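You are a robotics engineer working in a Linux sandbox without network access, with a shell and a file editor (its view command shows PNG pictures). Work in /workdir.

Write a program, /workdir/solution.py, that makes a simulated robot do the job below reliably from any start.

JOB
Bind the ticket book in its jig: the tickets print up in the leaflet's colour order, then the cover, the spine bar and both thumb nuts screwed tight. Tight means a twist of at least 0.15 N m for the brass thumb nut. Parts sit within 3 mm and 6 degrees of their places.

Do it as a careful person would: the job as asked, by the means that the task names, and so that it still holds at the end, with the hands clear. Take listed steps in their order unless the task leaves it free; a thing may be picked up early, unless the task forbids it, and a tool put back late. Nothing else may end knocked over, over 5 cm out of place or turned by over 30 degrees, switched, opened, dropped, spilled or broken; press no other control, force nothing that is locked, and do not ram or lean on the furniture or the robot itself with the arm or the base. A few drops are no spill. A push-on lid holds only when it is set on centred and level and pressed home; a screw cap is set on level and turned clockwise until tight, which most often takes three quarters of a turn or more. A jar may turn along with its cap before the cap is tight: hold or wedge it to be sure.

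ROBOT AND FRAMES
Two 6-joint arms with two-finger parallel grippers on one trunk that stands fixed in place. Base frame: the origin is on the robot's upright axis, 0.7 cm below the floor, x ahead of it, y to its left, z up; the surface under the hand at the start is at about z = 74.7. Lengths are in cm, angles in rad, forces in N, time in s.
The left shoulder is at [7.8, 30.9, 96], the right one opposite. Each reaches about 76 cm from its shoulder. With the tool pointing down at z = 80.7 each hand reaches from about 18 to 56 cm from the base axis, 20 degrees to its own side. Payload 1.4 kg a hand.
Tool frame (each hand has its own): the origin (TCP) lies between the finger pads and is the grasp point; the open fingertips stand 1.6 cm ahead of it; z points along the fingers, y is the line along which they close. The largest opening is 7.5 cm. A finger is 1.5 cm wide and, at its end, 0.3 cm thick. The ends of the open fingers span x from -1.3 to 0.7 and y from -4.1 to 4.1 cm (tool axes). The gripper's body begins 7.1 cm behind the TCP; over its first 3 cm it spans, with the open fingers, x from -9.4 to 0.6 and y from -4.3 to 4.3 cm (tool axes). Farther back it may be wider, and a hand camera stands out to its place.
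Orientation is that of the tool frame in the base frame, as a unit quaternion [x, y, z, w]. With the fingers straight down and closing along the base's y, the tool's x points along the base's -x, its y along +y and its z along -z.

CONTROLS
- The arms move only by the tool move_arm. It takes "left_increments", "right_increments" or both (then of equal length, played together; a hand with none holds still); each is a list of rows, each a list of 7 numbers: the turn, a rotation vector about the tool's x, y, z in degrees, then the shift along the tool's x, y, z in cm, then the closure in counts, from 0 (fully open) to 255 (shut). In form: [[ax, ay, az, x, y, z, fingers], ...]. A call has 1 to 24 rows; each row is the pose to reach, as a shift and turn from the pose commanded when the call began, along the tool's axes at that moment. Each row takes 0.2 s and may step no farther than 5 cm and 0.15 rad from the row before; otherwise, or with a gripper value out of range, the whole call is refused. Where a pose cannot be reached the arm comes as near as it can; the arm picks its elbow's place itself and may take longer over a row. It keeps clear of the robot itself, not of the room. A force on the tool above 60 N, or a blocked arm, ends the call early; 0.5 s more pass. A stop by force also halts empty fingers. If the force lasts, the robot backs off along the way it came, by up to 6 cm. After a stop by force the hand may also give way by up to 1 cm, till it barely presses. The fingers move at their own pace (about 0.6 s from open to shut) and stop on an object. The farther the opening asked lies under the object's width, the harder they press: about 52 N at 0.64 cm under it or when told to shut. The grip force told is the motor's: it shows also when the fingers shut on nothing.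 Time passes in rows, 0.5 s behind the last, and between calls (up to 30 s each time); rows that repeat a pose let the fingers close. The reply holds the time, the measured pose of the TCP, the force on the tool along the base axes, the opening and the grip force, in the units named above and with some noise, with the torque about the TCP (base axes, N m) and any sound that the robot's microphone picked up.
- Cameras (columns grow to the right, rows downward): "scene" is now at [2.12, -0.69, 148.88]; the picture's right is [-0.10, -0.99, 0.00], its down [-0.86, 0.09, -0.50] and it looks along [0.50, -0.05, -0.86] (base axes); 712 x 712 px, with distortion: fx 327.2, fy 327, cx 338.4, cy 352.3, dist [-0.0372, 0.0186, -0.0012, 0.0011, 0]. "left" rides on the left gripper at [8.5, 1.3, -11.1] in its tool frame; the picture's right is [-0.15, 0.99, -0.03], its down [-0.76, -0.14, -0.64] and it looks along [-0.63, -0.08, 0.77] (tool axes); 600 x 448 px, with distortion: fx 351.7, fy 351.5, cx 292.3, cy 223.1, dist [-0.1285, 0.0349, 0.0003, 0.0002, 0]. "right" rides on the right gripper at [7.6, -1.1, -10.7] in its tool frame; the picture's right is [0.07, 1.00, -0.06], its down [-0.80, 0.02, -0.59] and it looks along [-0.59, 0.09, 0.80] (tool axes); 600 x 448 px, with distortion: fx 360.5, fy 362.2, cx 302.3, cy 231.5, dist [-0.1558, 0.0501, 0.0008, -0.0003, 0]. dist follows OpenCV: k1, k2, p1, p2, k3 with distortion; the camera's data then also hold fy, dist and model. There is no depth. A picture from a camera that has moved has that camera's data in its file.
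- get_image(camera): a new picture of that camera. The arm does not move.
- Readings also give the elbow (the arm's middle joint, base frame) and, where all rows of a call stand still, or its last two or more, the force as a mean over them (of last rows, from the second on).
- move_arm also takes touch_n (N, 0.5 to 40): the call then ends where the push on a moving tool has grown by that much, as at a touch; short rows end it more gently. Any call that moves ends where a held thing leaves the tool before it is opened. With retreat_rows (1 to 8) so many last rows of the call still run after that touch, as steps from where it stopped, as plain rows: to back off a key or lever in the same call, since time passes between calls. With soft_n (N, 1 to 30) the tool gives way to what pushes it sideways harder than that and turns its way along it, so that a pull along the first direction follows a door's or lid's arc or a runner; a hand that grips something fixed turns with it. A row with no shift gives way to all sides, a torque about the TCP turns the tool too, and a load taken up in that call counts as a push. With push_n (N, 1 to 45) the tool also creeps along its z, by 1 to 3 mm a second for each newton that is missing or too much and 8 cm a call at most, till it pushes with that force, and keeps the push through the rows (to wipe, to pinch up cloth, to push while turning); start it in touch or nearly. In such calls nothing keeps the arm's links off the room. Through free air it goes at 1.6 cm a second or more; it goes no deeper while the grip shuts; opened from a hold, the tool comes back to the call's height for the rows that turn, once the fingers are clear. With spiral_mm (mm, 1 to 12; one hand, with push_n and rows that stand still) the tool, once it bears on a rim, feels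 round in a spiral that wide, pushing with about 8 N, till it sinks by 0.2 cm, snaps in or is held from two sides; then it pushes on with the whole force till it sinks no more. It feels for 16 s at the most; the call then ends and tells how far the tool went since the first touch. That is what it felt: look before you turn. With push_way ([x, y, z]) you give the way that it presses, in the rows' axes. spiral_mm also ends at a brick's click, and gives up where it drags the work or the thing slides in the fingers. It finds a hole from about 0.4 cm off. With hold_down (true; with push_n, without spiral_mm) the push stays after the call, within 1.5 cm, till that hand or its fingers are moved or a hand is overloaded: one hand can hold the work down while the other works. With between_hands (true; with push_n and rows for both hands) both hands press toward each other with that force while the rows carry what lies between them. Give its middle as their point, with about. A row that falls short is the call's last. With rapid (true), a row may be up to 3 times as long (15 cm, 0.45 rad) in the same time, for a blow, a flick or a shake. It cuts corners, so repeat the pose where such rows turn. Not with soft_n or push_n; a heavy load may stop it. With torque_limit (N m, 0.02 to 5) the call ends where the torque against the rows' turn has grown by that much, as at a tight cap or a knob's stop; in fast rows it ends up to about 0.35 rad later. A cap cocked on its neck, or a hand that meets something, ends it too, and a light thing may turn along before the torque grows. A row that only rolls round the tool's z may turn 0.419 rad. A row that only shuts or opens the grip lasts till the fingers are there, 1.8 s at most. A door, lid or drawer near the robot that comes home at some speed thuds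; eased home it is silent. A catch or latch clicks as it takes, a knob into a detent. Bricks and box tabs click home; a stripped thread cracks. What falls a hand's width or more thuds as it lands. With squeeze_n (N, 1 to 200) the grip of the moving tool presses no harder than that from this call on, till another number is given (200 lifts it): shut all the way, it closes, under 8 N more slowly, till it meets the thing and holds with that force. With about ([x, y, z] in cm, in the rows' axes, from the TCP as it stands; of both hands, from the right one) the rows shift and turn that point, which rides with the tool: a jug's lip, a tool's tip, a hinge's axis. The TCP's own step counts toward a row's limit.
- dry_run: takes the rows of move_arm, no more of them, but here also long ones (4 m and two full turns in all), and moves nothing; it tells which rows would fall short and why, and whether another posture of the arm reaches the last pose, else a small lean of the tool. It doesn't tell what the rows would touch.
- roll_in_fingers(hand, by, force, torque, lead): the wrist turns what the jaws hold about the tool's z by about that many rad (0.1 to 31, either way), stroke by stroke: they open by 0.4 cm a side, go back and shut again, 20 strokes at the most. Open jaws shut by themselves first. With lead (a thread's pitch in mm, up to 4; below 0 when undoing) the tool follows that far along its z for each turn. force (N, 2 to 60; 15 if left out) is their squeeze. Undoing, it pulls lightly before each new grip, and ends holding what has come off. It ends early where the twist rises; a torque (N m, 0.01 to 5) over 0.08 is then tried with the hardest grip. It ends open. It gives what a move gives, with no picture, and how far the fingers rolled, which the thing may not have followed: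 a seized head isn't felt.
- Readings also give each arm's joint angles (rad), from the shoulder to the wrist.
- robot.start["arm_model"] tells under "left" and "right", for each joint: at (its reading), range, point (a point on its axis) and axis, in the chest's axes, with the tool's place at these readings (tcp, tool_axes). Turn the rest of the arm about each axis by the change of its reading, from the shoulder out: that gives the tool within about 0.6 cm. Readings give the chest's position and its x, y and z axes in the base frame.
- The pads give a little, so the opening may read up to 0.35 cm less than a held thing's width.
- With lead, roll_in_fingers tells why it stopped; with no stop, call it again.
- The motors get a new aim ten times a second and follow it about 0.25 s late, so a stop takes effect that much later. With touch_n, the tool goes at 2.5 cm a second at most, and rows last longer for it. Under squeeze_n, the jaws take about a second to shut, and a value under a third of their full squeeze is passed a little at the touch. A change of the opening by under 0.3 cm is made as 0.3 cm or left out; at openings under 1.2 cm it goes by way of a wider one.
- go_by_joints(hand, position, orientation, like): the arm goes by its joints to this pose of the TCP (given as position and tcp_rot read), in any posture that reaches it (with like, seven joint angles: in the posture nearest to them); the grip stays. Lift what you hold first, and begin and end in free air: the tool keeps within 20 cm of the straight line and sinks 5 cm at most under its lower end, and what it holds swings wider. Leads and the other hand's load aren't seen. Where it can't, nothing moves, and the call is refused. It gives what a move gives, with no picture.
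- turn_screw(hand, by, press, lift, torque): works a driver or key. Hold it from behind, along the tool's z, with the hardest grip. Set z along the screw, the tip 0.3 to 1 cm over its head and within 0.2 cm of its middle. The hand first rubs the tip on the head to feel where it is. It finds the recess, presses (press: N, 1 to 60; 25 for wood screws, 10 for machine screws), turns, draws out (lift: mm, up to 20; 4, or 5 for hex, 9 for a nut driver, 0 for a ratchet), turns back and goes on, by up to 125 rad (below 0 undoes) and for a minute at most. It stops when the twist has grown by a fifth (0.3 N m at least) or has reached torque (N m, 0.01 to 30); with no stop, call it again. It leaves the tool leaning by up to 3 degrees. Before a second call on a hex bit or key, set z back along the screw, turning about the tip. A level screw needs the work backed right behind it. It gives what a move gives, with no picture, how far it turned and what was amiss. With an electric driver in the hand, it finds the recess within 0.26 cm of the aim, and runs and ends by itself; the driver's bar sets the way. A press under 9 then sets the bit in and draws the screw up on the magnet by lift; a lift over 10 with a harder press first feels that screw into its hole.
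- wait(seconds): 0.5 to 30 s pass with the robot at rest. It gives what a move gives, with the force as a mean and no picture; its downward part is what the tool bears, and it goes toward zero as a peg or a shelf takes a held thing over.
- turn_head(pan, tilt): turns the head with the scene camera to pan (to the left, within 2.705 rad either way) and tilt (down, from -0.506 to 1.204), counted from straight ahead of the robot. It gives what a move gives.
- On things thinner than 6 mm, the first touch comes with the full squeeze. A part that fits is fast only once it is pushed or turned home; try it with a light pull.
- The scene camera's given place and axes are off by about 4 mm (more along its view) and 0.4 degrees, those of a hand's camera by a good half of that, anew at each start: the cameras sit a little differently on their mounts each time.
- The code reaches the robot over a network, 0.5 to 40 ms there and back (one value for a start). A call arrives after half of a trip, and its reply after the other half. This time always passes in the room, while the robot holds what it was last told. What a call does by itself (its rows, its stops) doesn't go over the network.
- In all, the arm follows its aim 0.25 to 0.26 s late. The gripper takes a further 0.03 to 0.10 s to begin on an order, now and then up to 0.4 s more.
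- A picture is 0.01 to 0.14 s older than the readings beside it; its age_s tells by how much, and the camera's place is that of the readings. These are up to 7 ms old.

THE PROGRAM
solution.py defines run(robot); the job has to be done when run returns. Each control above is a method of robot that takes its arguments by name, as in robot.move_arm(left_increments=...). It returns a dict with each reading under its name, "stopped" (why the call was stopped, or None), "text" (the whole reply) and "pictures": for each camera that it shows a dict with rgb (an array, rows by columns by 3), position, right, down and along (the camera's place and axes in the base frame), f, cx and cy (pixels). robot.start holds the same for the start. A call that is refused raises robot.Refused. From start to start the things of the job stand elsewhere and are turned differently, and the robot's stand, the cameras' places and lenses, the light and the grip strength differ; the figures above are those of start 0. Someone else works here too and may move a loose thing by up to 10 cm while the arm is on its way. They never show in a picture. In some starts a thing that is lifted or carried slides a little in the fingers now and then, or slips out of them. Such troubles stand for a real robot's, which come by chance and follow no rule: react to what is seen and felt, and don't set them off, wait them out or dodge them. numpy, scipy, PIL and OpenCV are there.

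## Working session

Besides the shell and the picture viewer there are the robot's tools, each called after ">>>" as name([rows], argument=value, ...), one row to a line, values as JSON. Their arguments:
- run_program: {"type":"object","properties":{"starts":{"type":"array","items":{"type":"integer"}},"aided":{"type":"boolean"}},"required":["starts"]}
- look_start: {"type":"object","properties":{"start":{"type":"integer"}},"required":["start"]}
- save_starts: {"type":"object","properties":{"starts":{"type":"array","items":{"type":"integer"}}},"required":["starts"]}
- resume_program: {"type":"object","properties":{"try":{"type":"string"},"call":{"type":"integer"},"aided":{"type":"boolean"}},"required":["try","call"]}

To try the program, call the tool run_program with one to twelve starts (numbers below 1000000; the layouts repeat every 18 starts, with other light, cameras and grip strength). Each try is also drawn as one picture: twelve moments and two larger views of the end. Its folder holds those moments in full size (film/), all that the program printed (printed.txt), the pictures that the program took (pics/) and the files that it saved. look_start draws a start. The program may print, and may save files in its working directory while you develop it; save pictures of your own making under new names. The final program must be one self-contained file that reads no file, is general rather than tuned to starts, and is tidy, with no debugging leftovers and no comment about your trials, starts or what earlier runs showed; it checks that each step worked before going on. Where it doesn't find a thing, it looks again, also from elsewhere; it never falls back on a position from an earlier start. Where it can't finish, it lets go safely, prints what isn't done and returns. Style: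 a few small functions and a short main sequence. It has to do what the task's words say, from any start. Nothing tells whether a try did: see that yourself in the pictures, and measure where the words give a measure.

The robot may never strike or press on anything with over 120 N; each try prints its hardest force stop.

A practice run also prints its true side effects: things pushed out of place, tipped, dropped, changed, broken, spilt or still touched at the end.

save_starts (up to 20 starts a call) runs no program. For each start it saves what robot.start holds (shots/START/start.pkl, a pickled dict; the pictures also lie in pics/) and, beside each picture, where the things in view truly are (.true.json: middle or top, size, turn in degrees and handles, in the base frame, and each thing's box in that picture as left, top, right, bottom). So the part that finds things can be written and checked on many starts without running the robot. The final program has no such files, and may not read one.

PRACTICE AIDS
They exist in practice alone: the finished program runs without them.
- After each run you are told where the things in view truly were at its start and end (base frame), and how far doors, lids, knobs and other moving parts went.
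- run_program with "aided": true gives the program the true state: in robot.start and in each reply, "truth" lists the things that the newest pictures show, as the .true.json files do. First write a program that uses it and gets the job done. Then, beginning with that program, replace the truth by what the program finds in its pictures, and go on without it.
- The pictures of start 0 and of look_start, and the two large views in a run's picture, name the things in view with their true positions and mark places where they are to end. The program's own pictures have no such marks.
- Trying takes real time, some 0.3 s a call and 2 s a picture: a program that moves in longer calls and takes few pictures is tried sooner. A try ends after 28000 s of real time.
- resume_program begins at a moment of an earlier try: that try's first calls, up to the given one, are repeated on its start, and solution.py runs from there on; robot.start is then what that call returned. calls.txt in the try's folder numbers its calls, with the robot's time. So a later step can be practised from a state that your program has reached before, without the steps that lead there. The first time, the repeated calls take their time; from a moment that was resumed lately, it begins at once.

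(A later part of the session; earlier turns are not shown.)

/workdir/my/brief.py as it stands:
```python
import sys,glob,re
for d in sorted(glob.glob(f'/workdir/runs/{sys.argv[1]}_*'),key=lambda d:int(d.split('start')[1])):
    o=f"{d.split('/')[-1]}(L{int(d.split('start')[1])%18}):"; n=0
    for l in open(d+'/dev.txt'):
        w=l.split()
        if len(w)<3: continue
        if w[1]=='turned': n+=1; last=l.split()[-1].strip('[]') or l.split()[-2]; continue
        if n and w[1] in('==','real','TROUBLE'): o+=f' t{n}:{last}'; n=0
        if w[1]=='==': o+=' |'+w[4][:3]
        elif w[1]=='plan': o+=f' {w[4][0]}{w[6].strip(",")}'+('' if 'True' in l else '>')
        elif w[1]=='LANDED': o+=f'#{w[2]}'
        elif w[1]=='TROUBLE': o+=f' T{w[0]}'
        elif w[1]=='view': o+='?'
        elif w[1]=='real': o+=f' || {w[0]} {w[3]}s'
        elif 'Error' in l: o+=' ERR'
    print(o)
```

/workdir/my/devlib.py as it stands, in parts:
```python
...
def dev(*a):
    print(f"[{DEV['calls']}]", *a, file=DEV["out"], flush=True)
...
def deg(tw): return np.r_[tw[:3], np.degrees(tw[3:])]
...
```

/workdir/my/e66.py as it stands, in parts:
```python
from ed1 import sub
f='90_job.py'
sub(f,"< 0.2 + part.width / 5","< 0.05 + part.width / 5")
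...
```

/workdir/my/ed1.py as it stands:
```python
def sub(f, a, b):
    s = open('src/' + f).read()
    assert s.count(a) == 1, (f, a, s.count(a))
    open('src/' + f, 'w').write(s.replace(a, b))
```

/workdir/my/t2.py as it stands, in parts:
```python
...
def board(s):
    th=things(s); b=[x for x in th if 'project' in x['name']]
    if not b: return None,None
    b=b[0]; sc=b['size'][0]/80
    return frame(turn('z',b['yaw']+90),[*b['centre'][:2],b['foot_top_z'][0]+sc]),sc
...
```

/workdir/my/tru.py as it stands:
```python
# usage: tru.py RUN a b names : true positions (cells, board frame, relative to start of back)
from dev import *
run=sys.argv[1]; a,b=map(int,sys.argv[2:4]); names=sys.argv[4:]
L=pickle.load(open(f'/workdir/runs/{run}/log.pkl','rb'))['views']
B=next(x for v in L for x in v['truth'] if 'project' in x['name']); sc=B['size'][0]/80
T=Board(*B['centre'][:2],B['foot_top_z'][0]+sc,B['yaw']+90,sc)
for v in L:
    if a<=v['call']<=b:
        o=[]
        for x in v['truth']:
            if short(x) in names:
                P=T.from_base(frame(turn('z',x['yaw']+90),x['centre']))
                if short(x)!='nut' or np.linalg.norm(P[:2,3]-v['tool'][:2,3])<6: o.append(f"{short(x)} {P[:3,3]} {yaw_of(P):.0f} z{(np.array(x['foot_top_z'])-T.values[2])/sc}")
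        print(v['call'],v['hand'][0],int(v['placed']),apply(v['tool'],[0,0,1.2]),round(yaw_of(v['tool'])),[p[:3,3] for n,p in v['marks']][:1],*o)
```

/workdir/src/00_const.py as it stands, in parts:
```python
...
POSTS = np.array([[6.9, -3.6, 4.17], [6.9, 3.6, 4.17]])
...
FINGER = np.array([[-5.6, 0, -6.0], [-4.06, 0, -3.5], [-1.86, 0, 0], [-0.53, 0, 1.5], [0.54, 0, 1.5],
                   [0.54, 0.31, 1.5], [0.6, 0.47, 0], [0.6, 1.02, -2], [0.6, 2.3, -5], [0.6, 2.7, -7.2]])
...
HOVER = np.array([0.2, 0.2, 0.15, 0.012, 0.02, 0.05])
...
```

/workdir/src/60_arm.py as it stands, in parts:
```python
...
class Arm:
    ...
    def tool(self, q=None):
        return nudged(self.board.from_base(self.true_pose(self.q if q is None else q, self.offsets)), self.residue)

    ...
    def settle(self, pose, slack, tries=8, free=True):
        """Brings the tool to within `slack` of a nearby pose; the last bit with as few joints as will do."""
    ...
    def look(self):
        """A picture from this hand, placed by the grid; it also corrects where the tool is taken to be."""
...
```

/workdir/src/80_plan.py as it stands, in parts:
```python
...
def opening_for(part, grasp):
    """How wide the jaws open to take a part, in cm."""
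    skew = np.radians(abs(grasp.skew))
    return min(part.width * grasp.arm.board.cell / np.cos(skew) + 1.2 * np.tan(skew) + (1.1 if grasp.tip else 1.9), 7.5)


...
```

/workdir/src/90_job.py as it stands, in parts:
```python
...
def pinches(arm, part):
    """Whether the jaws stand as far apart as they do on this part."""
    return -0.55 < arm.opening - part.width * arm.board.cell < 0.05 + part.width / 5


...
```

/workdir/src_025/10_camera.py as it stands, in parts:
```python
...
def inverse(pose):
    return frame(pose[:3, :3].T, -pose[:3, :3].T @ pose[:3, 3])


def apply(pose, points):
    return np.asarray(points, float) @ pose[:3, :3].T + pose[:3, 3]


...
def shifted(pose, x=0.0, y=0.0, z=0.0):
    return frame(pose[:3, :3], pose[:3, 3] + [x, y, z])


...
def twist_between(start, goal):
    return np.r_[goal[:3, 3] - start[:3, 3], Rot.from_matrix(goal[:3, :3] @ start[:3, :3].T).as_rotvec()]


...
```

>>> resume_program(try="030_start23", call=699, aided=true)

```text
start 23: the program ran to its end; ended at 1466 s after 603 calls; force stops 0; side effects: tbook nut1 is still touched; picture: runs/031_start23/film.png
truly, at the start (base frame, cm): red gift ticket middle [48.2, 22.1, 76.0], turned 75.0 degrees; orange gift ticket middle [36.2, 22.1, 76.0], turned -114.0 degrees; yellow gift ticket middle [46.5, -38.8, 76.0], turned 52.0 degrees; green gift ticket middle [47.2, 7.5, 76.0], turned -116.0 degrees; blue gift ticket middle [46.8, -24.2, 76.0], turned 62.0 degrees; purple gift ticket middle [35.8, 7.4, 76.0], turned 78.0 degrees; pink gift ticket middle [34.8, -23.0, 76.0], turned 119.0 degrees; ticket book cover middle [34.3, -38.2, 76.0], turned 63.0 degrees; spine bar middle [26.9, 11.1, 75.5], turned -53.0 degrees; brass thumb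 nut middle [54.3, 12.4, 75.6], turned -61.0 degrees; brass thumb nut middle [28.9, 3.3, 75.6], turned -39.0 degrees; grey project board middle [39.9, -8.0, 75.4], turned -91.0 degrees; ticket book back middle [44.8, -8.1, 77.5], turned -91.0 degrees; pack of backing boards middle [55.8, 59.8, 75.0], turned -4.0 degrees
truly, at the end (base frame, cm): red gift ticket middle [45.8, -7.4, 76.7], turned -119.0 degrees; orange gift ticket middle [45.8, -7.5, 76.9], turned -120.0 degrees; yellow gift ticket middle [45.7, -7.5, 77.1], turned -120.0 degrees; green gift ticket middle [45.7, -7.5, 77.3], turned -120.0 degrees; blue gift ticket middle [45.7, -7.5, 77.5], turned -120.0 degrees; purple gift ticket middle [45.8, -7.6, 77.7], turned -120.0 degrees; pink gift ticket middle [45.6, -7.5, 77.8], turned -119.0 degrees; ticket book cover middle [45.7, -7.5, 78.1], turned -120.0 degrees; spine bar middle [46.1, -7.4, 78.6], turned -120.0 degrees; brass thumb nut middle [50.0, -12.3, 75.6], turned 111.0 degrees; brass thumb nut middle [46.3, -12.1, 80.1], turned -83.0 degrees; ticket book back middle [45.7, -7.5, 78.0], turned -119.0 degrees; grey project board middle [39.9, -8.0, 75.4], turned -91.0 degrees; ticket book leaflet middle [69.8, -0.8, 87.4], turned -95.0 degrees
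Trying again: the nut isn't on its post.
Trying again: the nut isn't on its post.
Trying again: the nut doesn't go onto the posts.
```

```bash
cd /workdir; d=$(ls -dt runs/* | head -1); echo $d; grep -v "nut measured\|held" $d/dev.txt | sed 's/the torque grew by the amount asked; the commanded pose is now the measured one//' | cut -c1-140 | tail -70
```

```text
runs/031_start23
[470]   turned (6.92 -3.77 5.17 yaw -69.9 tilt 0.3) 1.65 [5.7, 2.3, 2.8] 0.05
[473]     pulled 0.25
[474]     pull 6.2 moved 0.27 still 0.057 [0.05 0.04 0.13]
[490]     aim 4 [ 0.21  0.1   0.53  0.82 -0.18 -1.7 ] [0.04 0.01 0.  ]
[492]     depth 0.04 (6.87 -3.58 5.13 yaw -51.7 tilt 0.4) [0.5, 0.7, 1.4]
[494]     depth 0.04 (6.86 -3.58 5.13 yaw -51.7 tilt 0.4) [0.0, -0.9, 0.8]
[496]   turned (7.03 -3.70 5.22 yaw -71.1 tilt 0.5) 1.65 [-1.7, -0.3, 0.8] 0.02
[498]     pulled 0.2
[499]     pull 3.7 moved 0.18 still 0.026 [0.01 0.01 0.15]
[512]     aim 4 [ 0.2   0.11  0.51  0.51 -0.24 -0.63] [0.02 0.   0.  ]
[514]     depth 0.04 (6.84 -3.68 5.13 yaw -50.6 tilt 0.2) [-5.1, -2.1, 1.3]
[516]     depth 0.04 (6.83 -3.68 5.13 yaw -50.6 tilt 0.2) [-4.9, -3.5, 0.9]
[518]   turned (7.07 -3.63 5.14 yaw -69.9 tilt 0.4) 1.65 [1.9, 1.5, 0.8] 0.0
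[520]     pulled 0.18
[521]     pull 3.5 moved 0.174 still 0.025 [0.01 0.01 0.14]
[532]     aim 3 [ 0.17  0.09  0.5   0.28  0.04 -0.69] [0. 0. 0.]
[534]     depth 0.02 (6.85 -3.78 5.15 yaw -50.7 tilt 0.5) [-2.0, -1.1, 2.6]
[536]     depth 0.03 (6.86 -3.82 5.14 yaw -50.7 tilt 0.6) [-3.8, -1.3, 2.9]
[538]   turned (6.80 -3.64 5.23 yaw -70.3 tilt 0.3) 1.65 [-2.3, -0.1, 0.0] 0.05
[542]     pulled 0.21
[543]     pull 2.1 moved 0.116 still 0.024 [-0.01 -0.    0.1 ]
[554]     aim 3 [ 0.08  0.03  0.21  0.25  0.16 -0.58] [0.   0.02 0.  ]
[556]     depth -0.03 (6.92 -3.78 5.19 yaw -50.6 tilt 0.5) [-1.5, -0.7, 1.9]
[558]     depth -0.02 (6.91 -3.78 5.19 yaw -50.6 tilt 0.5) [-5.5, -1.8, 2.8]
[560]   turned (6.95 -3.68 5.19 yaw -69.9 tilt 0.2) 1.65 [1.7, -0.1, 1.2] 0.04
[564]     pulled 0.18
[565]     pull 3.5 moved 0.179 still 0.024 [0.03 0.04 0.07]
[574]     aim 2 [-0.01 -0.03  0.14  0.13  0.56 -0.74] [0.07 0.02 0.  ]
[576]     depth -0.01 (6.86 -3.84 5.18 yaw -50.7 tilt 0.8) [0.6, 0.8, 2.7]
[578]     depth -0.01 (6.85 -3.85 5.18 yaw -50.7 tilt 0.8) [-0.5, 0.0, 1.7]
[580]   turned (6.78 -3.94 5.20 yaw -70.0 tilt 0.8) 1.65 [-5.5, -1.9, -0.8] 0.06
[582]     pulled 0.36
[583]     pull 7.4 moved 0.278 still 0.03 [0.02 0.03 0.28]
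[594]     aim 3 [ 0.1   0.07  0.39  0.28  0.22 -0.8 ] [0.03 0.01 0.  ]
[596]     depth 0.03 (7.03 -3.75 5.14 yaw -50.8 tilt 0.6) [-6.5, -3.2, 1.3]
[598]     depth 0.03 (7.03 -3.75 5.14 yaw -50.8 tilt 0.7) [0.4, 0.6, 2.3]
[600]   turned (6.85 -3.99 5.22 yaw -69.9 tilt 0.7) 1.65 [-0.6, -1.5, 1.0] 0.03
[602]     pulled 0.16
[603]     pull 3.1 moved 0.159 still 0.026 [0.03 0.02 0.08]
[603] TROUBLE the nut doesn't go onto the posts
[603] Traceback (most recent call last):
  File "solution.py", line 1696, in fit_on
    if advance(bench, part):
       ~~~~~~~^^^^^^^^^^^^^
  File "solution.py", line 1682, in advance
    goal = land(bench)
  File "solution.py", line 1533, in land
    raise Trouble(f"the {hold.part.name} doesn't go onto the posts")
<run_path>.Trouble: the nut doesn't go onto the posts

During handling of the above exception, another exception occurred:

Traceback (most recent call last):
  File "solution.py", line 1810, in run
    try: real_run(spy)
         ~~~~~~~~^^^^^
  File "solution.py", line 1722, in run
    fit_on(bench, to_do[0])
    ~~~~~~^^^^^^^^^^^^^^^^^
  File "solution.py", line 1819, in fit_on
    return _fit_on(bench, part)
  File "solution.py", line 1700, in fit_on
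    dev_trouble(trouble)  # DEV
    ~~~~~~~~~~~^^^^^^^^^
  File "solution.py", line 1789, in dev_trouble
    if DEV["troubles"] >= DEV.get("most", 6): raise SystemError("dev stop: troubles")
                                              ^^^^^^^^^^^^^^^^^^^^^^^^^^^^^^^^^^^^^^^
SystemError: dev stop: troubles

[603] real time 2604 cpu 57
```

```bash
cd /workdir; grep -v "nut measured\|held" runs/031_start23/dev.txt | cut -c1-130 | head -42; cd my; python3 tru.py 031_start23 0 200 back | sed 's/\[\]//; s/\[array([^)]*)\]//' | cut -c1-250 | awk '/back/{k=$0; sub(/^.*back/,"",k); sub(/z\[.*/,"",k); if(k!=p) print; p=k}' | head -14
```

```text
[0] true board [39.9  -8.   75.07 -1.    0.97] 0.9712500000000001
[7] == STEP 8 bar t 907.6 912.4 real 794
[12]   sighted bar (-7.00 0.00 0.70 yaw 120.0 tilt 0.0)
[12]   point at right 0.3 (6.78 -0.07 4.39 yaw 29.9 tilt 5.0)
[17]   pressed 0.53 [-0.3, 1.3, 2.3]
[19] plan bar 0.1 right (90, 5, 0, 0, 0) from (-6.98 -0.11 0.80 yaw -59.7 tilt 0.0) to True
[29]   gripped 1.32 [ 0.07 -0.03  0.06  0.08 -0.16  0.14]
[49]     aim 3 [ 0.12  0.07  0.36  0.12 -0.66  0.1 ] [0.   0.01 0.01]
[51]     depth 0.88 (6.63 -0.21 4.03 yaw 0.1 tilt 1.1) [1.9, 1.5, 0.1]
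[51]   LANDED 0 [0. 0. 0.]
[52]   lowered 1.32 (6.69 -0.25 3.95 yaw 0.0 tilt 0.8) [-3.7, -2.5, 0.6]
[56]   seated? (6.40 0.05 3.55 yaw 0.1 tilt 0.0) 0.44 home (6.90 0.00 3.55 yaw -0.0 tilt 0.0)
[60]   seated? (6.64 -0.03 3.55 yaw 0.2 tilt 0.0) 0.7 home (6.90 0.00 3.55 yaw -0.0 tilt 0.0)
[60] == STEP 9 nut t 907.6 978.4 real 946
[66]   sighted nut (14.00 21.50 0.70 yaw -0.0 tilt 0.0)
[69]   nut flat [14.26 21.32  0.99] 1.19 free (14.26 21.34 1.00 yaw 171.0 tilt 1.5) 1.19
[69] plan nut 3.1 left (90, -25, 0, 0, 0) from (14.26 21.32 1.00 yaw -80.0 tilt 0.0) to True
[81]   gripped 1.57 [ 0.05  0.02 -0.02 -0.23 -0.1  -0.14]
[108]     aim 3 [-0.08  0.05 -0.03  0.26 -0.3   0.28] [0.08 0.02 0.  ]
[110]     depth 0.18 (6.79 -3.54 4.99 yaw -119.7 tilt 0.4) [-3.9, 3.6, 0.7]
[111]   turned (6.76 -3.31 4.99 yaw -138.9 tilt 0.6) 1.57 [-4.7, 5.4, -0.4] 0.12
[111]   LANDED 0 [0. 0. 0.]
[114]   point at right 0.3 (6.78 -0.07 5.19 yaw 29.9 tilt 5.0)
[121]   pressed 0.35 [6.1, 3.1, 5.1]
[131]   turned (8.42 -3.47 4.73 yaw -146.8 tilt 3.0) 1.65 [0.1, -0.2, 0.3] 0.04
[139] TROUBLE the nut isn't on its post
[143]   seated? (6.48 -3.23 4.85 yaw -0.0 tilt 0.0) 0.28 home (6.90 -3.60 4.55 yaw -0.0 tilt 0.0)
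[146]   seated? (6.59 -3.40 4.85 yaw -0.0 tilt 0.0) 0.24 home (6.90 -3.60 4.55 yaw -0.0 tilt 0.0)
[149]   seated? (7.51 -3.40 4.85 yaw -0.0 tilt 0.0) 0.51 home (6.90 -3.60 4.55 yaw -0.0 tilt 0.0)
[157] stopped stopped in row 5 (right hand): the torque grew by the amount asked; the commanded pose is now the measured one [3.3,
[158]   turned (6.52 -3.46 4.84 yaw -2.6 tilt 1.2) 1.65 [0.8, 0.0, 1.0] -0.03
[165]   turned (6.74 -3.70 4.66 yaw 14.5 tilt 0.5) 1.65 [0.9, -0.4, 0.1] 0.15
[166]   turned (6.73 -3.67 4.67 yaw 10.1 tilt 0.4) 1.65 [-0.2, -0.9, -0.4] 0.13
[167]   turned (6.74 -3.65 4.71 yaw 6.3 tilt 0.5) 1.62 [0.6, 0.2, 0.5] 0.13
[168]   turned (6.70 -3.70 4.69 yaw 2.6 tilt 0.4) 1.6 [-6.5, -4.0, -1.3] 0.12
[169]   turned (6.70 -3.65 4.74 yaw -1.3 tilt 0.4) 1.6 [-6.5, -3.9, -0.1] 0.12
[170]   turned (7.12 -3.66 5.02 yaw -5.5 tilt 0.6) 0.31 [-3.4, -3.1, -0.6] 0.13
[171]   turned (6.93 -3.74 5.15 yaw -9.8 tilt 0.5) 0.31 [-0.2, 0.3, 0.3] 0.11
[172]   turned (6.61 -3.90 5.23 yaw -13.7 tilt 0.9) 0.28 [-5.0, -2.8, -0.2] 0.08
[173]   turned (6.72 -3.69 5.23 yaw -18.2 tilt 0.4) 0.28 [-5.2, -2.7, 0.0] 0.03
[174]   turned (6.83 -3.58 5.26 yaw -22.2 tilt 0.1) 0.28 [-4.6, -2.0, -1.3] 0.02
[175]   turned (6.87 -3.50 5.28 yaw -26.2 tilt 0.1) 0.28 [-0.9, 1.0, -0.8] 0.07
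12 r 1 [-8.54  0.58  8.34] 42  back [6.49 0.01 3.22] 3 z[0.85 5.49]
23 r 1 [-6.27 -0.22  4.28] 30  back [6.59 0.01 3.12] 2 z[0.85 5.38]
42 r 1 [7.2  0.18 5.64] 90  back [6.59 0.01 3.12] 1 z[0.85 5.28]
47 r 1 [ 6.85 -0.13  4.61] 90  back [6.59 0.01 3.02] 1 z[0.85 5.28]
56 r 1 [ 6.48 -0.38  6.4 ] 90  back [6.69 0.01 3.02] 1 z[0.85 5.28]
120 r 1 [6.5  0.04 6.95] 31  back [6.69 0.01 3.02] 0 z[0.85 5.28]
136 r 1 [ 6.81 -4.01  4.3 ] 108  back [5.97 0.   2.91] -1 z[0.85 5.07]
143 r 1 [ 4.93 -2.45 12.35] 27  back [ 5.35 -0.01  2.91] -1 z[0.75 4.97]
162 r 1 [ 6.7  -4.05  4.25] 108  back [ 5.25 -0.01  3.12] -3 z[0.96 5.28]
183 r 1 [ 6.62 -3.76  4.22] 108  back [6.48 0.52 3.12] -32 z[0.65 5.59]
190 r 1 [ 4.92 -2.35 12.44] 27  back [6.78 0.84 3.12] -29 z[0.65 5.59]
```

```bash
cd /workdir; sed -n 1,112p src/80_plan.py; cat runs/029_*/dev.txt runs/030_*/dev.txt | grep gripped | awk '{printf "%.1f\n",$3}' | sort -n | uniq -c | tr '\n' ';'
```

```text
# ---------------------------------------------------------------- choosing a hand and a grasp

# A grasp closes across a part's width, `shift` from its middle, with the camera toward one end (`way`).
# For a far part the jaws may be askew and tipped outward.
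Grasp = namedtuple("Grasp", "arm way lean shift skew tip", defaults=(0, 0, 0))
Move = namedtuple("Move", "cost grasp start goal final")


def opening_for(part, grasp):
    """How wide the jaws open to take a part, in cm."""
    skew = np.radians(abs(grasp.skew))
    return min(part.width * grasp.arm.board.cell / np.cos(skew) + 1.2 * np.tan(skew) + (1.1 if grasp.tip else 1.9), 7.5)


def fingertips(arm, tool, opening):
    return apply(tool, np.concatenate([outline[3:6] for outline in finger_outline(opening)]) / arm.board.cell)


def grip_depth(part, pose, grasp):
    """How far the fingertips go below the middle of a part; farthest for a card that has air under its edges."""
    edges = apply(pose, [[side * part.width / 2, grasp.shift, -part.thick / 2] for side in (1, -1)])
    below = part.thick / 2 - 0.22
    if part.is_card:
        below = np.ptp(edges[:, 2]) / 2 + (0.6 if edges[:, 2].min() < RAIL_TOP + 0.2 else 0.1)
    return min(below + 0.02 * abs(grasp.tip), edges[:, 2].mean() - floor_under(edges).max() - 0.12)


def grasp_pose(part, pose, grasp):
    """The tool pose that takes a part."""
    centre, depth = apply(pose, [0, grasp.shift, -part.thick / 2]), grip_depth(part, pose, grasp)
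    across = np.degrees(np.arctan2(pose[1, 0], pose[0, 0]))
    tool = hand_pose((0, 0, 0), across + grasp.way + grasp.skew, grasp.lean, grasp.tip)
    tips = fingertips(grasp.arm, tool, opening_for(part, grasp))
    pad = apply(tool, [-0.011 * grasp.lean - 0.1, 0, FINGER[3, 2] / grasp.arm.board.cell - 0.7 * depth])
    return shifted(tool, *(centre - [pad[0], pad[1], depth + tips[:, 2].min()]))


def gripped(part, pose, grasp):
    """The part's pose in the tool's frame, once the jaws have closed on it; askew, they turn a narrow part."""
    pivot, turned = frame(origin=(0, grasp.shift, 0)), frame(turn("z", 0 if part.is_card else grasp.skew))
    return inverse(grasp_pose(part, pose, grasp)) @ pose @ pivot @ turned @ inverse(pivot)


def clutter(view, points):
    """The share of the points that don't show bare board behind them."""
    pixels = view.project(points)
    return np.mean(np.where(view.sees(pixels), 1 - sample(view.bare, pixels), 0.3))


def behind_book(part, pose, eye):
    """Whether the book, as high as it is by now, hides a small part from a camera."""
    sight = np.linspace(apply(pose, part.mouth), eye, 30)
    over_book = np.all(abs(sight[:, :2] - JIG) < np.array(SIZES["cover"][:2]) / 2 + 0.4, axis=1)
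    return not part.is_card and not over_book[0] and np.any(over_book & (sight[:, 2] < part.level + 0.3))


def take_cost(bench, part, pose, grasp, view=None):
    """The cost of taking a part with a grasp, and which of its twin poses that is for."""
    options = []
    for twin in part.twins(pose):
        tool = grasp_pose(part, twin, grasp)
        cost = bench.strain(grasp.arm, tool) + abs(grasp.skew) / 12 + abs(grasp.tip) / 3
        if view is not None and cost < np.inf:
            beside = apply(twin, [[side * (part.width / 2 + gap), grasp.shift + y, 0]
                                  for side in (1, -1) for gap in (0.6, 1.0, 1.4) for y in (-1, -0.5, 0, 0.5, 1)])
            cost += 6 * clutter(view, beside) + 12 * (floor_under(beside).max() > apply(twin, part.mouth / 2)[2])
            cost += 15 * behind_book(part, twin, (tool @ grasp.arm.camera_in_tool())[:3, 3])
            cost += 3 * sum(np.all(abs(twist_between(tool, failed)) < 5 * ROUGH) for failed in part.failures)
        options.append((cost, twin))
    return min(options, key=first)


def finish(bench, part, arm, held):
    """The cost of bringing a held part onto the posts, and the part's pose as it meets them.

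    Where the arm is too short for a level part, the part goes on with its near edge hanging a little."""
    options = []
    for hang in {"nut": (0,), "bar": (0, 2, 4, 6)}.get(part.kind, (0, 2, 4, 6, 8, 10, 13)):
        pose = frame(turn("y", -hang), part.posts.mean(0)) @ frame(origin=-part.mouth)
        for twin in part.twins(pose):
            ends = [twin, twin @ frame(turn("z", -FIRST_TURN))] if part.kind == "nut" else [twin]
            strain = max(bench.strain(arm, shifted(end, z=0.3) @ inverse(held)) for end in ends)
            options.append(((hang / 3) ** 1.5 + strain, twin))
    return min(options, key=first)


def lay_down(bench, part, arm, held, spot):
    """The cost of laying a held part down on a spot, as level as the hand can, and the part's pose then."""
    options = []
    for twin, tilt in product(part.twins(spot), (0, 12, -12, 25, -25, 38, -38)):
        if not options or tilt ** 2 / 60 < min(cost for cost, _ in options):
            pose = twin @ frame(turn("x", tilt))
            tips = fingertips(arm, pose @ inverse(held), part.width + 1)
            rise = max(spot[2, 3] - part.thick - apply(pose, part.corners)[:, 2].min(), 0.1 - tips[:, 2].min())
            pose = shifted(pose, z=rise + 0.08)
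            options.append((tilt ** 2 / 60 + bench.strain(arm, pose @ inverse(held)), pose))
    return min(options, key=first)


def stopovers(bench, part):
    """Poses in which a part can be laid down to be gripped anew, each with a cost."""
    options = []
    if part.is_card and abs(part.pose[2, 3] - RAIL_TOP - part.thick) < 0.01:
        options += [(2 + abs(yaw) / 30, frame(turn("z", half + yaw), part.pose[:3, 3]))
                    for half in (0, 180) for yaw in range(-24, 25, 8)]
    xs, ys = (np.linspace(-1, 1, count) * (size / 2 + 1.3) for count, size in ((7, part.width), (13, part.length)))
    footprint = np.array([[x, y, 0.3] for x in xs for y in ys])
    spots = []
    for x, y, yaw in product(range(-13, -1, 2), range(-12, 13, 3), (0,) if part.kind == "nut" else range(0, 180, 30)):
        pose = frame(turn("z", yaw), (x, y, part.thick))
      2 0.0;      2 0.1;     14 1.2;     33 1.3;      1 1.4;     17 1.5;     53 1.6;      9 1.7;      1 2.4;      2 4.7;     71 4.8;     46 4.9;     64 5.0;     30 5.1;      7 5.2;      3 5.3;      2 5.5;      1 5.7;
```

```bash
cd /workdir; cat > my/e67.py <<'E'
from ed1 import sub
sub('90_job.py',"< 0.05 + part.width / 5","< part.width / 6")
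sub('80_plan.py','''def take_cost(''','''def meets_post(arm, tool, opening):
    """Whether a post would be under or between the open fingers."""
    x, y, z = apply(inverse(tool), POSTS).T * arm.board.cell
    back = np.interp(z, FINGER[:4, 2], FINGER[:4, 0])
    return np.any((back - 0.7 < x) & (x < 1.2) & (abs(y) < opening / 2 + 0.7) & (z < 2))


def take_cost(''')
sub('80_plan.py','''            cost += 3 * sum(''','''            cost += 10 * meets_post(grasp.arm, tool, opening_for(part, grasp))
            cost += 3 * sum(''')
E
PYTHONPATH=my python3 my/e67.py; cat > my/x4.py <<'E'

_land = land
def land(bench):
    goal = _land(bench)
    hold = bench.hold; arm = hold.arm
    if hold.part.kind == "nut" and hold.part.posts[0, 1] < 0:
        start = arm.tool()
        arm.settle(shifted(start, z=0.65), HOVER, tries=4)
        arm.look(); dev("LIFTED", deg(twist_between(start, arm.tool())))
    return goal
E
my/exp.sh "most=3" my/x4.py
```

```text
(no output)
```

>>> run_program(starts=[31,35,37,38,39,40,41,42], aided=true)

```text
start 31: the program ran to its end; ended at 1105 s after 865 calls; force stops 0; side effects: the hand isn't clear of tbook cover; picture: runs/032_start31/film.png
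truly, at the start (base frame, cm): red gift ticket middle [54.7, 24.3, 75.3], turned -109.0 degrees; orange gift ticket middle [35.7, -34.8, 75.3], turned 81.0 degrees; yellow gift ticket middle [49.5, -21.7, 75.3], turned 85.0 degrees; green gift ticket middle [47.5, -37.0, 75.3], turned -82.0 degrees; blue gift ticket middle [43.3, 25.9, 75.3], turned -94.0 degrees; purple gift ticket middle [53.5, 9.6, 75.3], turned 96.0 degrees; pink gift ticket middle [37.8, -20.5, 75.3], turned 105.0 degrees; ticket book cover middle [41.3, 10.9, 75.4], turned -97.0 degrees; spine bar middle [61.1, 4.9, 74.8], turned -87.0 degrees; brass thumb nut middle [31.3, 8.0, 74.9], turned -162.0 degrees; brass thumb nut middle [35.8, -12.8, 74.9], turned -134.0 degrees; grey project board middle [44.0, -5.4, 74.7], turned -97.0 degrees; ticket book back middle [48.9, -6.0, 76.9], turned -97.0 degrees
truly, at the end (base frame, cm): red gift ticket middle [49.4, -4.9, 76.0], turned -146.0 degrees; orange gift ticket middle [49.3, -4.9, 76.2], turned -146.0 degrees; yellow gift ticket middle [49.3, -4.9, 76.4], turned -146.0 degrees; green gift ticket middle [49.3, -4.9, 76.6], turned -146.0 degrees; blue gift ticket middle [49.3, -4.9, 76.8], turned -146.0 degrees; purple gift ticket middle [49.3, -4.9, 77.0], turned -146.0 degrees; pink gift ticket middle [49.2, -5.0, 77.2], turned -146.0 degrees; ticket book cover middle [49.2, -5.0, 77.4], turned -146.0 degrees; spine bar middle [50.1, -6.5, 78.0], turned 35.0 degrees; brass thumb nut middle [47.1, -8.4, 78.6], turned -167.0 degrees; brass thumb nut middle [52.0, -8.8, 75.3], turned -25.0 degrees; ticket book back middle [49.2, -4.9, 77.3], turned -146.0 degrees; grey project board middle [43.8, -5.4, 74.7], turned -97.0 degrees; ticket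 book leaflet middle [76.1, -12.1, 86.7], turned -95.0 degrees
Trying again: the nut doesn't lie as it did.
Trying again: the nut isn't on its post.
Trying again: the nut isn't on its post.

start 35: the program ran to its end; ended at 1418 s after 1021 calls; force stops 0; side effects: none; picture: runs/032_start35/film.png
truly, at the start (base frame, cm): red gift ticket middle [37.7, -7.2, 75.7], turned -103.0 degrees; orange gift ticket middle [36.5, -21.8, 75.7], turned 95.0 degrees; yellow gift ticket middle [40.1, 24.0, 75.7], turned 89.0 degrees; green gift ticket middle [49.6, -8.4, 75.7], turned 85.0 degrees; blue gift ticket middle [52.2, 23.4, 75.7], turned 99.0 degrees; purple gift ticket middle [48.6, -23.4, 75.7], turned -98.0 degrees; pink gift ticket middle [53.3, 38.3, 75.7], turned 65.0 degrees; ticket book cover middle [41.5, 39.1, 75.8], turned -89.0 degrees; spine bar middle [28.4, 8.3, 75.3], turned -103.0 degrees; brass thumb nut middle [54.0, 15.1, 75.3], turned 17.0 degrees; brass thumb nut middle [28.7, -22.2, 75.3], turned 159.0 degrees; grey project board middle [43.7, 7.9, 75.1], turned -94.0 degrees; ticket book back middle [48.6, 7.6, 77.3], turned -94.0 degrees
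truly, at the end (base frame, cm): red gift ticket middle [48.5, 7.5, 76.0], turned -95.0 degrees; orange gift ticket middle [48.6, 7.5, 76.2], turned -95.0 degrees; yellow gift ticket middle [48.6, 7.6, 76.4], turned -95.0 degrees; green gift ticket middle [48.5, 7.5, 76.6], turned -95.0 degrees; blue gift ticket middle [48.6, 7.5, 76.7], turned -95.0 degrees; purple gift ticket middle [48.6, 7.6, 76.9], turned -95.0 degrees; pink gift ticket middle [48.6, 7.6, 77.1], turned -95.0 degrees; ticket book cover middle [48.6, 7.5, 77.3], turned -95.0 degrees; spine bar middle [50.4, 7.5, 77.9], turned 85.0 degrees; brass thumb nut middle [50.7, 10.9, 78.7], turned -145.0 degrees; brass thumb nut middle [50.2, 3.9, 78.7], turned 36.0 degrees

start 37: the program ran to its end; ended at 1362 s after 1005 calls; force stops 0; side effects: none; picture: runs/032_start37/film.png
truly, at the start (base frame, cm): red gift ticket middle [31.0, -19.8, 76.3], turned 78.0 degrees; orange gift ticket middle [40.8, -35.7, 76.3], turned -95.0 degrees; yellow gift ticket middle [47.8, 24.7, 76.3], turned -74.0 degrees; green gift ticket middle [29.8, -34.6, 76.3], turned -85.0 degrees; blue gift ticket middle [35.4, 26.1, 76.3], turned -98.0 degrees; purple gift ticket middle [46.1, 10.0, 76.3], turned 96.0 degrees; pink gift ticket middle [34.2, 11.7, 76.3], turned 83.0 degrees; ticket book cover middle [42.9, -21.1, 76.3], turned -90.0 degrees; spine bar middle [22.4, -22.2, 75.8], turned -112.0 degrees; brass thumb nut middle [53.1, 2.5, 75.9], turned 91.0 degrees; brass thumb nut middle [51.5, -8.0, 75.9], turned -148.0 degrees; grey project board middle [36.9, -4.8, 75.6], turned -96.0 degrees; ticket book back middle [41.7, -5.3, 77.8], turned -96.0 degrees
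truly, at the end (base frame, cm): red gift ticket middle [41.8, -5.2, 76.5], turned -96.0 degrees; orange gift ticket middle [41.7, -5.3, 76.7], turned -96.0 degrees; yellow gift ticket middle [41.7, -5.2, 76.9], turned -96.0 degrees; green gift ticket middle [41.7, -5.3, 77.1], turned -96.0 degrees; blue gift ticket middle [41.7, -5.2, 77.3], turned -97.0 degrees; purple gift ticket middle [41.8, -5.2, 77.5], turned -96.0 degrees; pink gift ticket middle [41.8, -5.2, 77.7], turned -96.0 degrees; ticket book cover middle [41.7, -5.3, 77.9], turned -96.0 degrees; spine bar middle [43.6, -5.5, 78.4], turned -96.0 degrees; brass thumb nut middle [44.0, -2.0, 79.3], turned 117.0 degrees; brass thumb nut middle [43.2, -9.0, 79.3], turned 89.0 degrees; grey project board middle [36.9, -4.8, 75.6], turned -96.0 degrees; ticket book back middle [41.7, -5.3, 77.8], turned -96.0 degrees
Trying again: the nut doesn't lie as it did.

start 38: the program ran to its end; ended at 1450 s after 1078 calls; force stops 0; side effects: none; picture: runs/032_start38/film.png
truly, at the start (base frame, cm): red gift ticket middle [38.2, -22.6, 76.5], turned -90.0 degrees; orange gift ticket middle [39.1, -8.7, 76.5], turned 88.0 degrees; yellow gift ticket middle [54.1, 20.4, 76.5], turned 91.0 degrees; green gift ticket middle [50.7, -9.9, 76.5], turned -102.0 degrees; blue gift ticket middle [48.9, -23.6, 76.5], turned 99.0 degrees; purple gift ticket middle [43.9, 36.7, 76.5], turned -115.0 degrees; pink gift ticket middle [55.6, 35.5, 76.5], turned -102.0 degrees; ticket book cover middle [42.6, 21.9, 76.5], turned -89.0 degrees; spine bar middle [55.6, -11.3, 76.0], turned 76.0 degrees; brass thumb nut middle [39.3, 39.7, 76.1], turned 95.0 degrees; brass thumb nut middle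 [29.3, -28.6, 76.1], turned 120.0 degrees; grey project board middle [45.2, 6.2, 75.9], turned -96.0 degrees; ticket book back middle [50.0, 5.7, 78.0], turned -96.0 degrees
truly, at the end (base frame, cm): red gift ticket middle [50.0, 5.7, 76.7], turned -96.0 degrees; orange gift ticket middle [50.0, 5.8, 76.9], turned -96.0 degrees; yellow gift ticket middle [50.0, 5.8, 77.1], turned -96.0 degrees; green gift ticket middle [50.0, 5.7, 77.3], turned -96.0 degrees; blue gift ticket middle [50.0, 5.7, 77.5], turned -96.0 degrees; purple gift ticket middle [50.0, 5.7, 77.7], turned -96.0 degrees; pink gift ticket middle [50.0, 5.7, 77.8], turned -96.0 degrees; ticket book cover middle [50.0, 5.7, 78.1], turned -96.0 degrees; spine bar middle [51.7, 5.5, 78.5], turned 84.0 degrees; brass thumb nut middle [52.2, 9.0, 79.4], turned 50.0 degrees; brass thumb nut middle [51.4, 2.1, 79.4], turned 1.0 degrees

start 39: the program ran to its end; ended at 1720 s after 1363 calls; force stops 0; side effects: none; picture: runs/032_start39/film.png
truly, at the start (base frame, cm): red gift ticket middle [58.6, -25.8, 75.3], turned 73.0 degrees; orange gift ticket middle [59.8, -10.9, 75.3], turned -104.0 degrees; yellow gift ticket middle [48.3, -25.2, 75.3], turned 95.0 degrees; green gift ticket middle [61.3, 32.8, 75.3], turned 99.0 degrees; blue gift ticket middle [61.0, 19.0, 75.3], turned 80.0 degrees; purple gift ticket middle [49.7, 33.1, 75.3], turned -124.0 degrees; pink gift ticket middle [49.2, 19.5, 75.3], turned 86.0 degrees; ticket book cover middle [48.6, -11.0, 75.3], turned -79.0 degrees; spine bar middle [54.9, 21.6, 74.8], turned 102.0 degrees; brass thumb nut middle [41.8, -19.7, 74.9], turned -132.0 degrees; brass thumb nut middle [38.4, -2.3, 74.9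], turned -165.0 degrees
truly, at the end (base frame, cm): red gift ticket middle [57.7, 3.9, 75.5], turned -93.0 degrees; orange gift ticket middle [57.7, 3.9, 75.7], turned -93.0 degrees; yellow gift ticket middle [57.7, 3.9, 75.9], turned -92.0 degrees; green gift ticket middle [57.7, 3.9, 76.1], turned -92.0 degrees; blue gift ticket middle [57.6, 3.9, 76.3], turned -92.0 degrees; purple gift ticket middle [57.6, 3.9, 76.4], turned -92.0 degrees; pink gift ticket middle [57.7, 3.9, 76.6], turned -93.0 degrees; ticket book cover middle [57.7, 3.9, 76.8], turned -93.0 degrees; spine bar middle [59.5, 3.8, 77.3], turned 89.0 degrees; brass thumb nut middle [59.6, 7.2, 78.2], turned -25.0 degrees; brass thumb nut middle [59.3, 0.4, 78.2], turned 148.0 degrees
Trying again: the green isn't between the fingers.

start 40: the program ran to its end; ended at 1436 s after 1080 calls; force stops 0; side effects: none; picture: runs/032_start40/film.png
truly, at the start (base frame, cm): red gift ticket middle [52.0, 6.8, 75.4], turned 72.0 degrees; orange gift ticket middle [41.9, 22.2, 75.4], turned 74.0 degrees; yellow gift ticket middle [52.9, 21.3, 75.4], turned 103.0 degrees; green gift ticket middle [48.9, -25.4, 75.4], turned -91.0 degrees; blue gift ticket middle [40.6, 7.2, 75.4], turned -92.0 degrees; purple gift ticket middle [35.7, -38.7, 75.4], turned -92.0 degrees; pink gift ticket middle [36.9, -23.3, 75.4], turned -106.0 degrees; ticket book cover middle [47.9, -39.8, 75.4], turned -99.0 degrees; spine bar middle [55.6, -26.4, 74.9], turned -87.0 degrees; brass thumb nut middle [45.3, 5.5, 75.0], turned -42.0 degrees; brass thumb nut middle [30.1, -17.0, 75.0], turned 81.0 degrees; grey project board middle [43.1, -8.5, 74.7], turned -96.0 degrees; ticket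 book back middle [48.0, -9.0, 77.0], turned -96.0 degrees; ticket book leaflet middle [75.4, -16.9, 86.8], turned -99.0 degrees
truly, at the end (base frame, cm): red gift ticket middle [48.0, -9.0, 75.6], turned -96.0 degrees; orange gift ticket middle [48.1, -9.0, 75.8], turned -96.0 degrees; yellow gift ticket middle [48.0, -9.0, 76.0], turned -96.0 degrees; green gift ticket middle [48.0, -9.0, 76.2], turned -96.0 degrees; blue gift ticket middle [48.1, -9.0, 76.4], turned -96.0 degrees; purple gift ticket middle [48.1, -9.0, 76.6], turned -96.0 degrees; pink gift ticket middle [48.1, -9.1, 76.8], turned -96.0 degrees; ticket book cover middle [48.1, -9.0, 77.0], turned -96.0 degrees; spine bar middle [49.9, -9.2, 77.5], turned -96.0 degrees; brass thumb nut middle [50.2, -5.7, 78.4], turned -94.0 degrees; brass thumb nut middle [49.5, -12.7, 78.4], turned 100.0 degrees
Trying again: the bar doesn't lie as it did.

start 41: the program ran to its end; ended at 1350 s after 1069 calls; force stops 0; side effects: none; picture: runs/032_start41/film.png
truly, at the start (base frame, cm): red gift ticket middle [48.2, 22.1, 76.0], turned 75.0 degrees; orange gift ticket middle [36.2, 22.1, 76.0], turned -114.0 degrees; yellow gift ticket middle [46.5, -38.8, 76.0], turned 52.0 degrees; green gift ticket middle [47.2, 7.5, 76.0], turned -116.0 degrees; blue gift ticket middle [46.8, -24.2, 76.0], turned 62.0 degrees; purple gift ticket middle [35.8, 7.4, 76.0], turned 78.0 degrees; pink gift ticket middle [34.8, -23.0, 76.0], turned 119.0 degrees; ticket book cover middle [34.3, -38.2, 76.0], turned 63.0 degrees; spine bar middle [26.9, 11.1, 75.5], turned -53.0 degrees; brass thumb nut middle [54.3, 12.4, 75.6], turned -61.0 degrees; brass thumb nut middle [28.9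, 3.3, 75.6], turned -39.0 degrees; grey project board middle [39.9, -8.0, 75.4], turned -91.0 degrees; ticket book back middle [44.8, -8.1, 77.5], turned -91.0 degrees; pack of backing boards middle [55.8, 59.8, 75.0], turned -4.0 degrees
truly, at the end (base frame, cm): red gift ticket middle [44.8, -8.1, 76.2], turned -92.0 degrees; orange gift ticket middle [44.8, -8.1, 76.4], turned -92.0 degrees; yellow gift ticket middle [44.8, -8.1, 76.6], turned -92.0 degrees; green gift ticket middle [44.8, -8.1, 76.8], turned -92.0 degrees; blue gift ticket middle [44.8, -8.1, 77.0], turned -92.0 degrees; purple gift ticket middle [44.8, -8.1, 77.2], turned -91.0 degrees; pink gift ticket middle [44.8, -8.1, 77.4], turned -92.0 degrees; ticket book cover middle [44.8, -8.1, 77.6], turned -92.0 degrees; spine bar middle [46.6, -8.1, 78.1], turned -91.0 degrees; brass thumb nut middle [46.7, -4.6, 79.0], turned 67.0 degrees; brass thumb nut middle [46.5, -11.6, 78.9], turned 80.0 degrees; grey project board middle [39.9, -8.0, 75.4], turned -91.0 degrees; ticket book back middle [44.8, -8.1, 77.5], turned -92.0 degrees
Trying again: stopped in row 8 (right hand): the held thing left the tool; the commanded pose is now the measured one.

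start 42: the program ran to its end; ended at 1511 s after 1128 calls; force stops 0; side effects: none; picture: runs/032_start42/film.png
truly, at the start (base frame, cm): red gift ticket middle [54.9, 35.4, 76.6], turned 85.0 degrees; orange gift ticket middle [42.7, 19.9, 76.6], turned 81.0 degrees; yellow gift ticket middle [45.0, -26.2, 76.7], turned 109.0 degrees; green gift ticket middle [44.2, -11.3, 76.7], turned 96.0 degrees; blue gift ticket middle [42.7, 34.3, 76.7], turned -105.0 degrees; purple gift ticket middle [56.8, -26.5, 76.7], turned -102.0 degrees; pink gift ticket middle [55.2, 20.5, 76.7], turned 69.0 degrees; ticket book cover middle [55.7, -10.9, 76.7], turned -107.0 degrees; spine bar middle [35.0, -8.0, 76.2], turned 97.0 degrees; brass thumb nut middle [37.7, -25.2, 76.3], turned -167.0 degrees; grey project board middle [48.1, 4.3, 76.0], turned -88.0 degrees; ticket book back middle [53.1, 4.4, 78.2], turned -88.0 degrees
truly, at the end (base frame, cm): red gift ticket middle [53.0, 4.4, 76.9], turned -89.0 degrees; orange gift ticket middle [53.1, 4.4, 77.1], turned -89.0 degrees; yellow gift ticket middle [53.1, 4.4, 77.3], turned -89.0 degrees; green gift ticket middle [53.1, 4.4, 77.5], turned -89.0 degrees; blue gift ticket middle [53.1, 4.4, 77.7], turned -89.0 degrees; purple gift ticket middle [53.0, 4.4, 77.9], turned -89.0 degrees; pink gift ticket middle [53.1, 4.4, 78.1], turned -89.0 degrees; ticket book cover middle [53.0, 4.4, 78.3], turned -89.0 degrees; spine bar middle [54.9, 4.5, 78.8], turned 91.0 degrees; brass thumb nut middle [54.8, 8.0, 79.7], turned -31.0 degrees; brass thumb nut middle [55.0, 0.9, 79.7], turned 109.0 degrees
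Trying again: stopped in row 1 (left hand): the held thing left the tool; the commanded pose is now the measured one.
```

```bash
cd /workdir; python3 my/brief.py 032; for d in runs/032_*; do echo $d; grep "LIFTED\|pressed" $d/dev.txt | cut -c1-70 | tr '\n' ' '; echo; grep "turned" $d/dev.txt | awk '{printf "%s ", $NF}'; echo; done
```

```text
032_start31(L13): |red l-25#0 |ora r-5#0 |yel r-5#0 |gre r-5#0 |blu l25#0 |pur l-12> l25#0 |pin r-5#0 |cov r-19#0 |bar l29> r-5#0 |nut r5 T[569] r5#0 t14:0.1 T[779] r5#0 t1:0.06 T[865] ERR ERR || [865] 2765s
032_start35(L17): |red l-5#0 |ora r-25#0 |yel l5#0 |gre r-5> l5#0 |blu l5#0 |pur r-31#0 |pin l5#0 |cov l5#0 |bar l5#0 |nut r-25#0 t19:0.38 |nut l-12#0 t20:0.31 || [1021] 3758s
032_start37(L1): |red r5#0 |ora r5#0 |yel l-12#0 |gre r5#0 |blu l-12#0 |pur l5> l-12#0 |pin l-12#0 |cov r5#0 |bar r5#0 |nut r5#0 t19:0.39 |nut l15 T[725] r-12#0 t21:0.35 || [1005] 3481s
032_start38(L2): |red r-25#0 |ora l-5#0 |yel l5#0 |gre r-25#0 |blu r-25#0 |pur l5#0 |pin l5#0 |cov l5#0 |bar r-31#0 |nut r-19?#0 t36:0.36 |nut l5#0 t19:0.33 || [1078] 4334s
032_start39(L3): |red r-19> l25#0 |ora r-31> l25#1 |yel r-19> l25#0 |gre l15> l15 T[400] l15#0 |blu l25> l25#0 |pur l15#0 |pin l25#0 |cov l-31#0 |bar l25#0 |nut r5> l-31??#1 t29:0.32 |nut l-25#0????? t25:0.39 || [1363] 4699s
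032_start40(L4): |red l5> r5#0 |ora l-31#0 |yel l5> r5#0 |gre r5#0 |blu r-12#0 |pur r5#0 |pin r5#0 |cov r5#0 |bar r-5 T[538] r-5#0 |nut r5#0 t18:0.35 |nut r5#0 t19:0.37 || [1080] 3665s
032_start41(L5): |red l-19#1 |ora l-19#0 |yel r5#0 |gre r-19 T[247] l-19#0 |blu r15#0 |pur l5> r-5#0 |pin r5#0 |cov r5#0 |bar r25#0 |nut r5#5 t22:0.32 |nut l-19#0 t23:0.37 || [1069] 3839s
032_start42(L6): |red l15#0 |ora l15#0 |yel r-5> l15#0 |gre r5> l15#0 |blu l15#0 |pur r-5> l15 T[414] l5#0 |pin l15#0 |cov r-31#0 |bar l-25#0 |nut r-31#0 t17:0.31 |nut r-5> l-19#0 t29:0.33 || [1128] 3903s
runs/032_start31
[624] LIFTED [-0.06 -0.    0.6  -0.06  0.21  0.05] [632]   pressed -0.13 [6.3, 4.7, 3.7] [803]   pressed 0.44 [-0.5, -1.1, 4.7] [846] LIFTED [-0.02  0.17  0.63  0.11 -0.07  0.2 ] [855]   pressed 0.44 [-0.8, -0.2, 3.4] 
0.07 0.07 0.07 0.08 0.09 0.07 0.09 0.1 0.05 0.08 0.03 0.05 0.09 0.1 0.06 
runs/032_start35
[581] LIFTED [ 0.11  0.01  0.76  0.03  0.02 -0.07] [591]   pressed -0.1 [-5.6, 2.6, 1.4] [826]   pressed -0.02 [-0.8, 0.1, 1.6] 
0.09 0.09 0.09 0.07 0.04 0.04 0.07 0.05 0.06 0.08 0.09 0.05 0.08 0.07 0.09 0.08 0.15 -0.16 0.38 0.07 0.08 0.09 0.08 0.09 0.1 0.08 0.07 0.07 0.09 0.1 0.04 0.09 0.05 0.06 0.04 0.16 -0.15 0.32 0.31 
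runs/032_start37
[555] LIFTED [-0.08  0.07  0.2  -0.16  0.2   0.18] [563]   pressed -0.15 [-1.2, -0.8, 1.1] [800]   pressed -0.12 [0.0, 1.9, 1.8] 
0.06 0.06 0.07 0.06 0.03 0.06 0.08 0.0 0.05 0.07 0.08 0.03 0.04 0.0 0.06 0.15 -0.08 0.27 0.39 0.05 0.06 0.03 0.09 0.1 0.07 0.11 0.14 0.09 0.03 0.08 0.08 0.1 0.05 0.02 0.13 -0.19 0.34 0.26 0.26 0.35 
runs/032_start38
[573] LIFTED [-0.01 -0.02  0.73 -0.06  0.04 -0.  ] [583]   pressed 0.26 [3.1, -2.0, 1.8] [872]   pressed 0.04 [-5.2, 2.4, 2.0] 
0.1 0.23 0.07 0.07 0.05 0.09 0.08 0.08 0.04 0.08 0.09 0.07 0.08 0.1 0.04 0.07 0.08 0.12 0.06 0.09 0.07 0.02 0.09 0.04 0.03 0.08 0.06 0.03 0.04 0.05 0.08 0.05 0.08 0.23 0.23 0.36 0.05 0.07 0.08 0.07 0.07 0.06 0.08 0.06 0.08 0.09 0.07 0.06 0.05 0.09 0.08 0.07 -0.08 0.37 0.33 
runs/032_start39
[868] LIFTED [-0.12  0.02  0.51  0.12  0.06  0.11] [876]   pressed -0.2 [-4.0, 2.4, 4.3] [1161]   pressed 0.09 [-1.5, 0.3, 2.2] 
0.02 0.04 0.07 0.05 0.1 0.05 0.08 0.1 0.05 0.11 0.13 0.11 0.12 0.08 0.08 0.06 0.11 0.08 0.1 0.08 0.08 0.12 -0.18 0.2 0.07 0.09 0.26 0.24 0.32 0.07 0.08 0.07 0.12 0.06 0.06 0.08 0.06 0.09 0.05 0.1 0.1 0.11 0.06 0.05 0.08 -0.45 0.44 0.21 0.22 0.22 0.07 0.1 0.19 0.39 
runs/032_start40
[639] LIFTED [-0.05  0.01  0.63 -0.14  0.25  0.13] [647]   pressed -0.16 [-0.3, 0.8, 2.6] [870]   pressed -0.14 [2.0, 1.6, 1.4] 
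0.05 0.06 0.05 0.05 0.08 0.05 0.09 0.06 0.07 0.06 0.05 0.08 0.07 0.08 0.12 0.1 -0.28 0.35 0.09 0.08 0.08 0.08 0.07 0.07 0.1 0.1 0.07 0.12 0.07 0.06 0.08 0.1 0.08 0.06 -0.14 0.31 0.37 
runs/032_start41
[726] LIFTED [-0.01  0.08  0.65 -0.22 -0.01  0.12] [734]   pressed -0.15 [-5.0, -3.3, 0.6] [913]   pressed -0.11 [-0.7, -0.1, 1.6] 
0.07 0.0 0.04 0.02 0.05 0.06 0.07 0.08 0.09 0.06 0.11 0.05 0.09 0.08 0.02 0.06 0.06 0.27 0.24 0.23 0.27 0.32 0.09 0.03 0.08 0.07 0.1 0.08 0.08 0.05 0.07 0.01 0.08 0.04 -0.05 0.21 0.16 0.14 0.03 0.15 0.28 0.42 0.27 0.29 0.37 
runs/032_start42
[426]   pressed 0.04 [-4.8, 2.2, 1.1] [694] LIFTED [-0.05 -0.09  0.6  -0.13  0.58  0.06] [704]   pressed -0.06 [1.7, 0.2, 1.6] [952]   pressed 0.05 [-3.5, 2.1, 2.8] 
0.08 0.09 0.1 0.06 0.08 0.05 0.09 0.1 0.05 0.03 0.08 0.05 0.07 0.07 0.11 -0.14 0.31 0.08 0.03 0.1 0.08 0.05 0.05 0.04 0.06 0.06 0.08 0.06 0.03 0.09 -0.15 0.01 0.1 0.22 0.34 0.26 0.23 0.24 0.19 0.12 -0.02 0.04 0.19 0.27 0.27 0.33 
```

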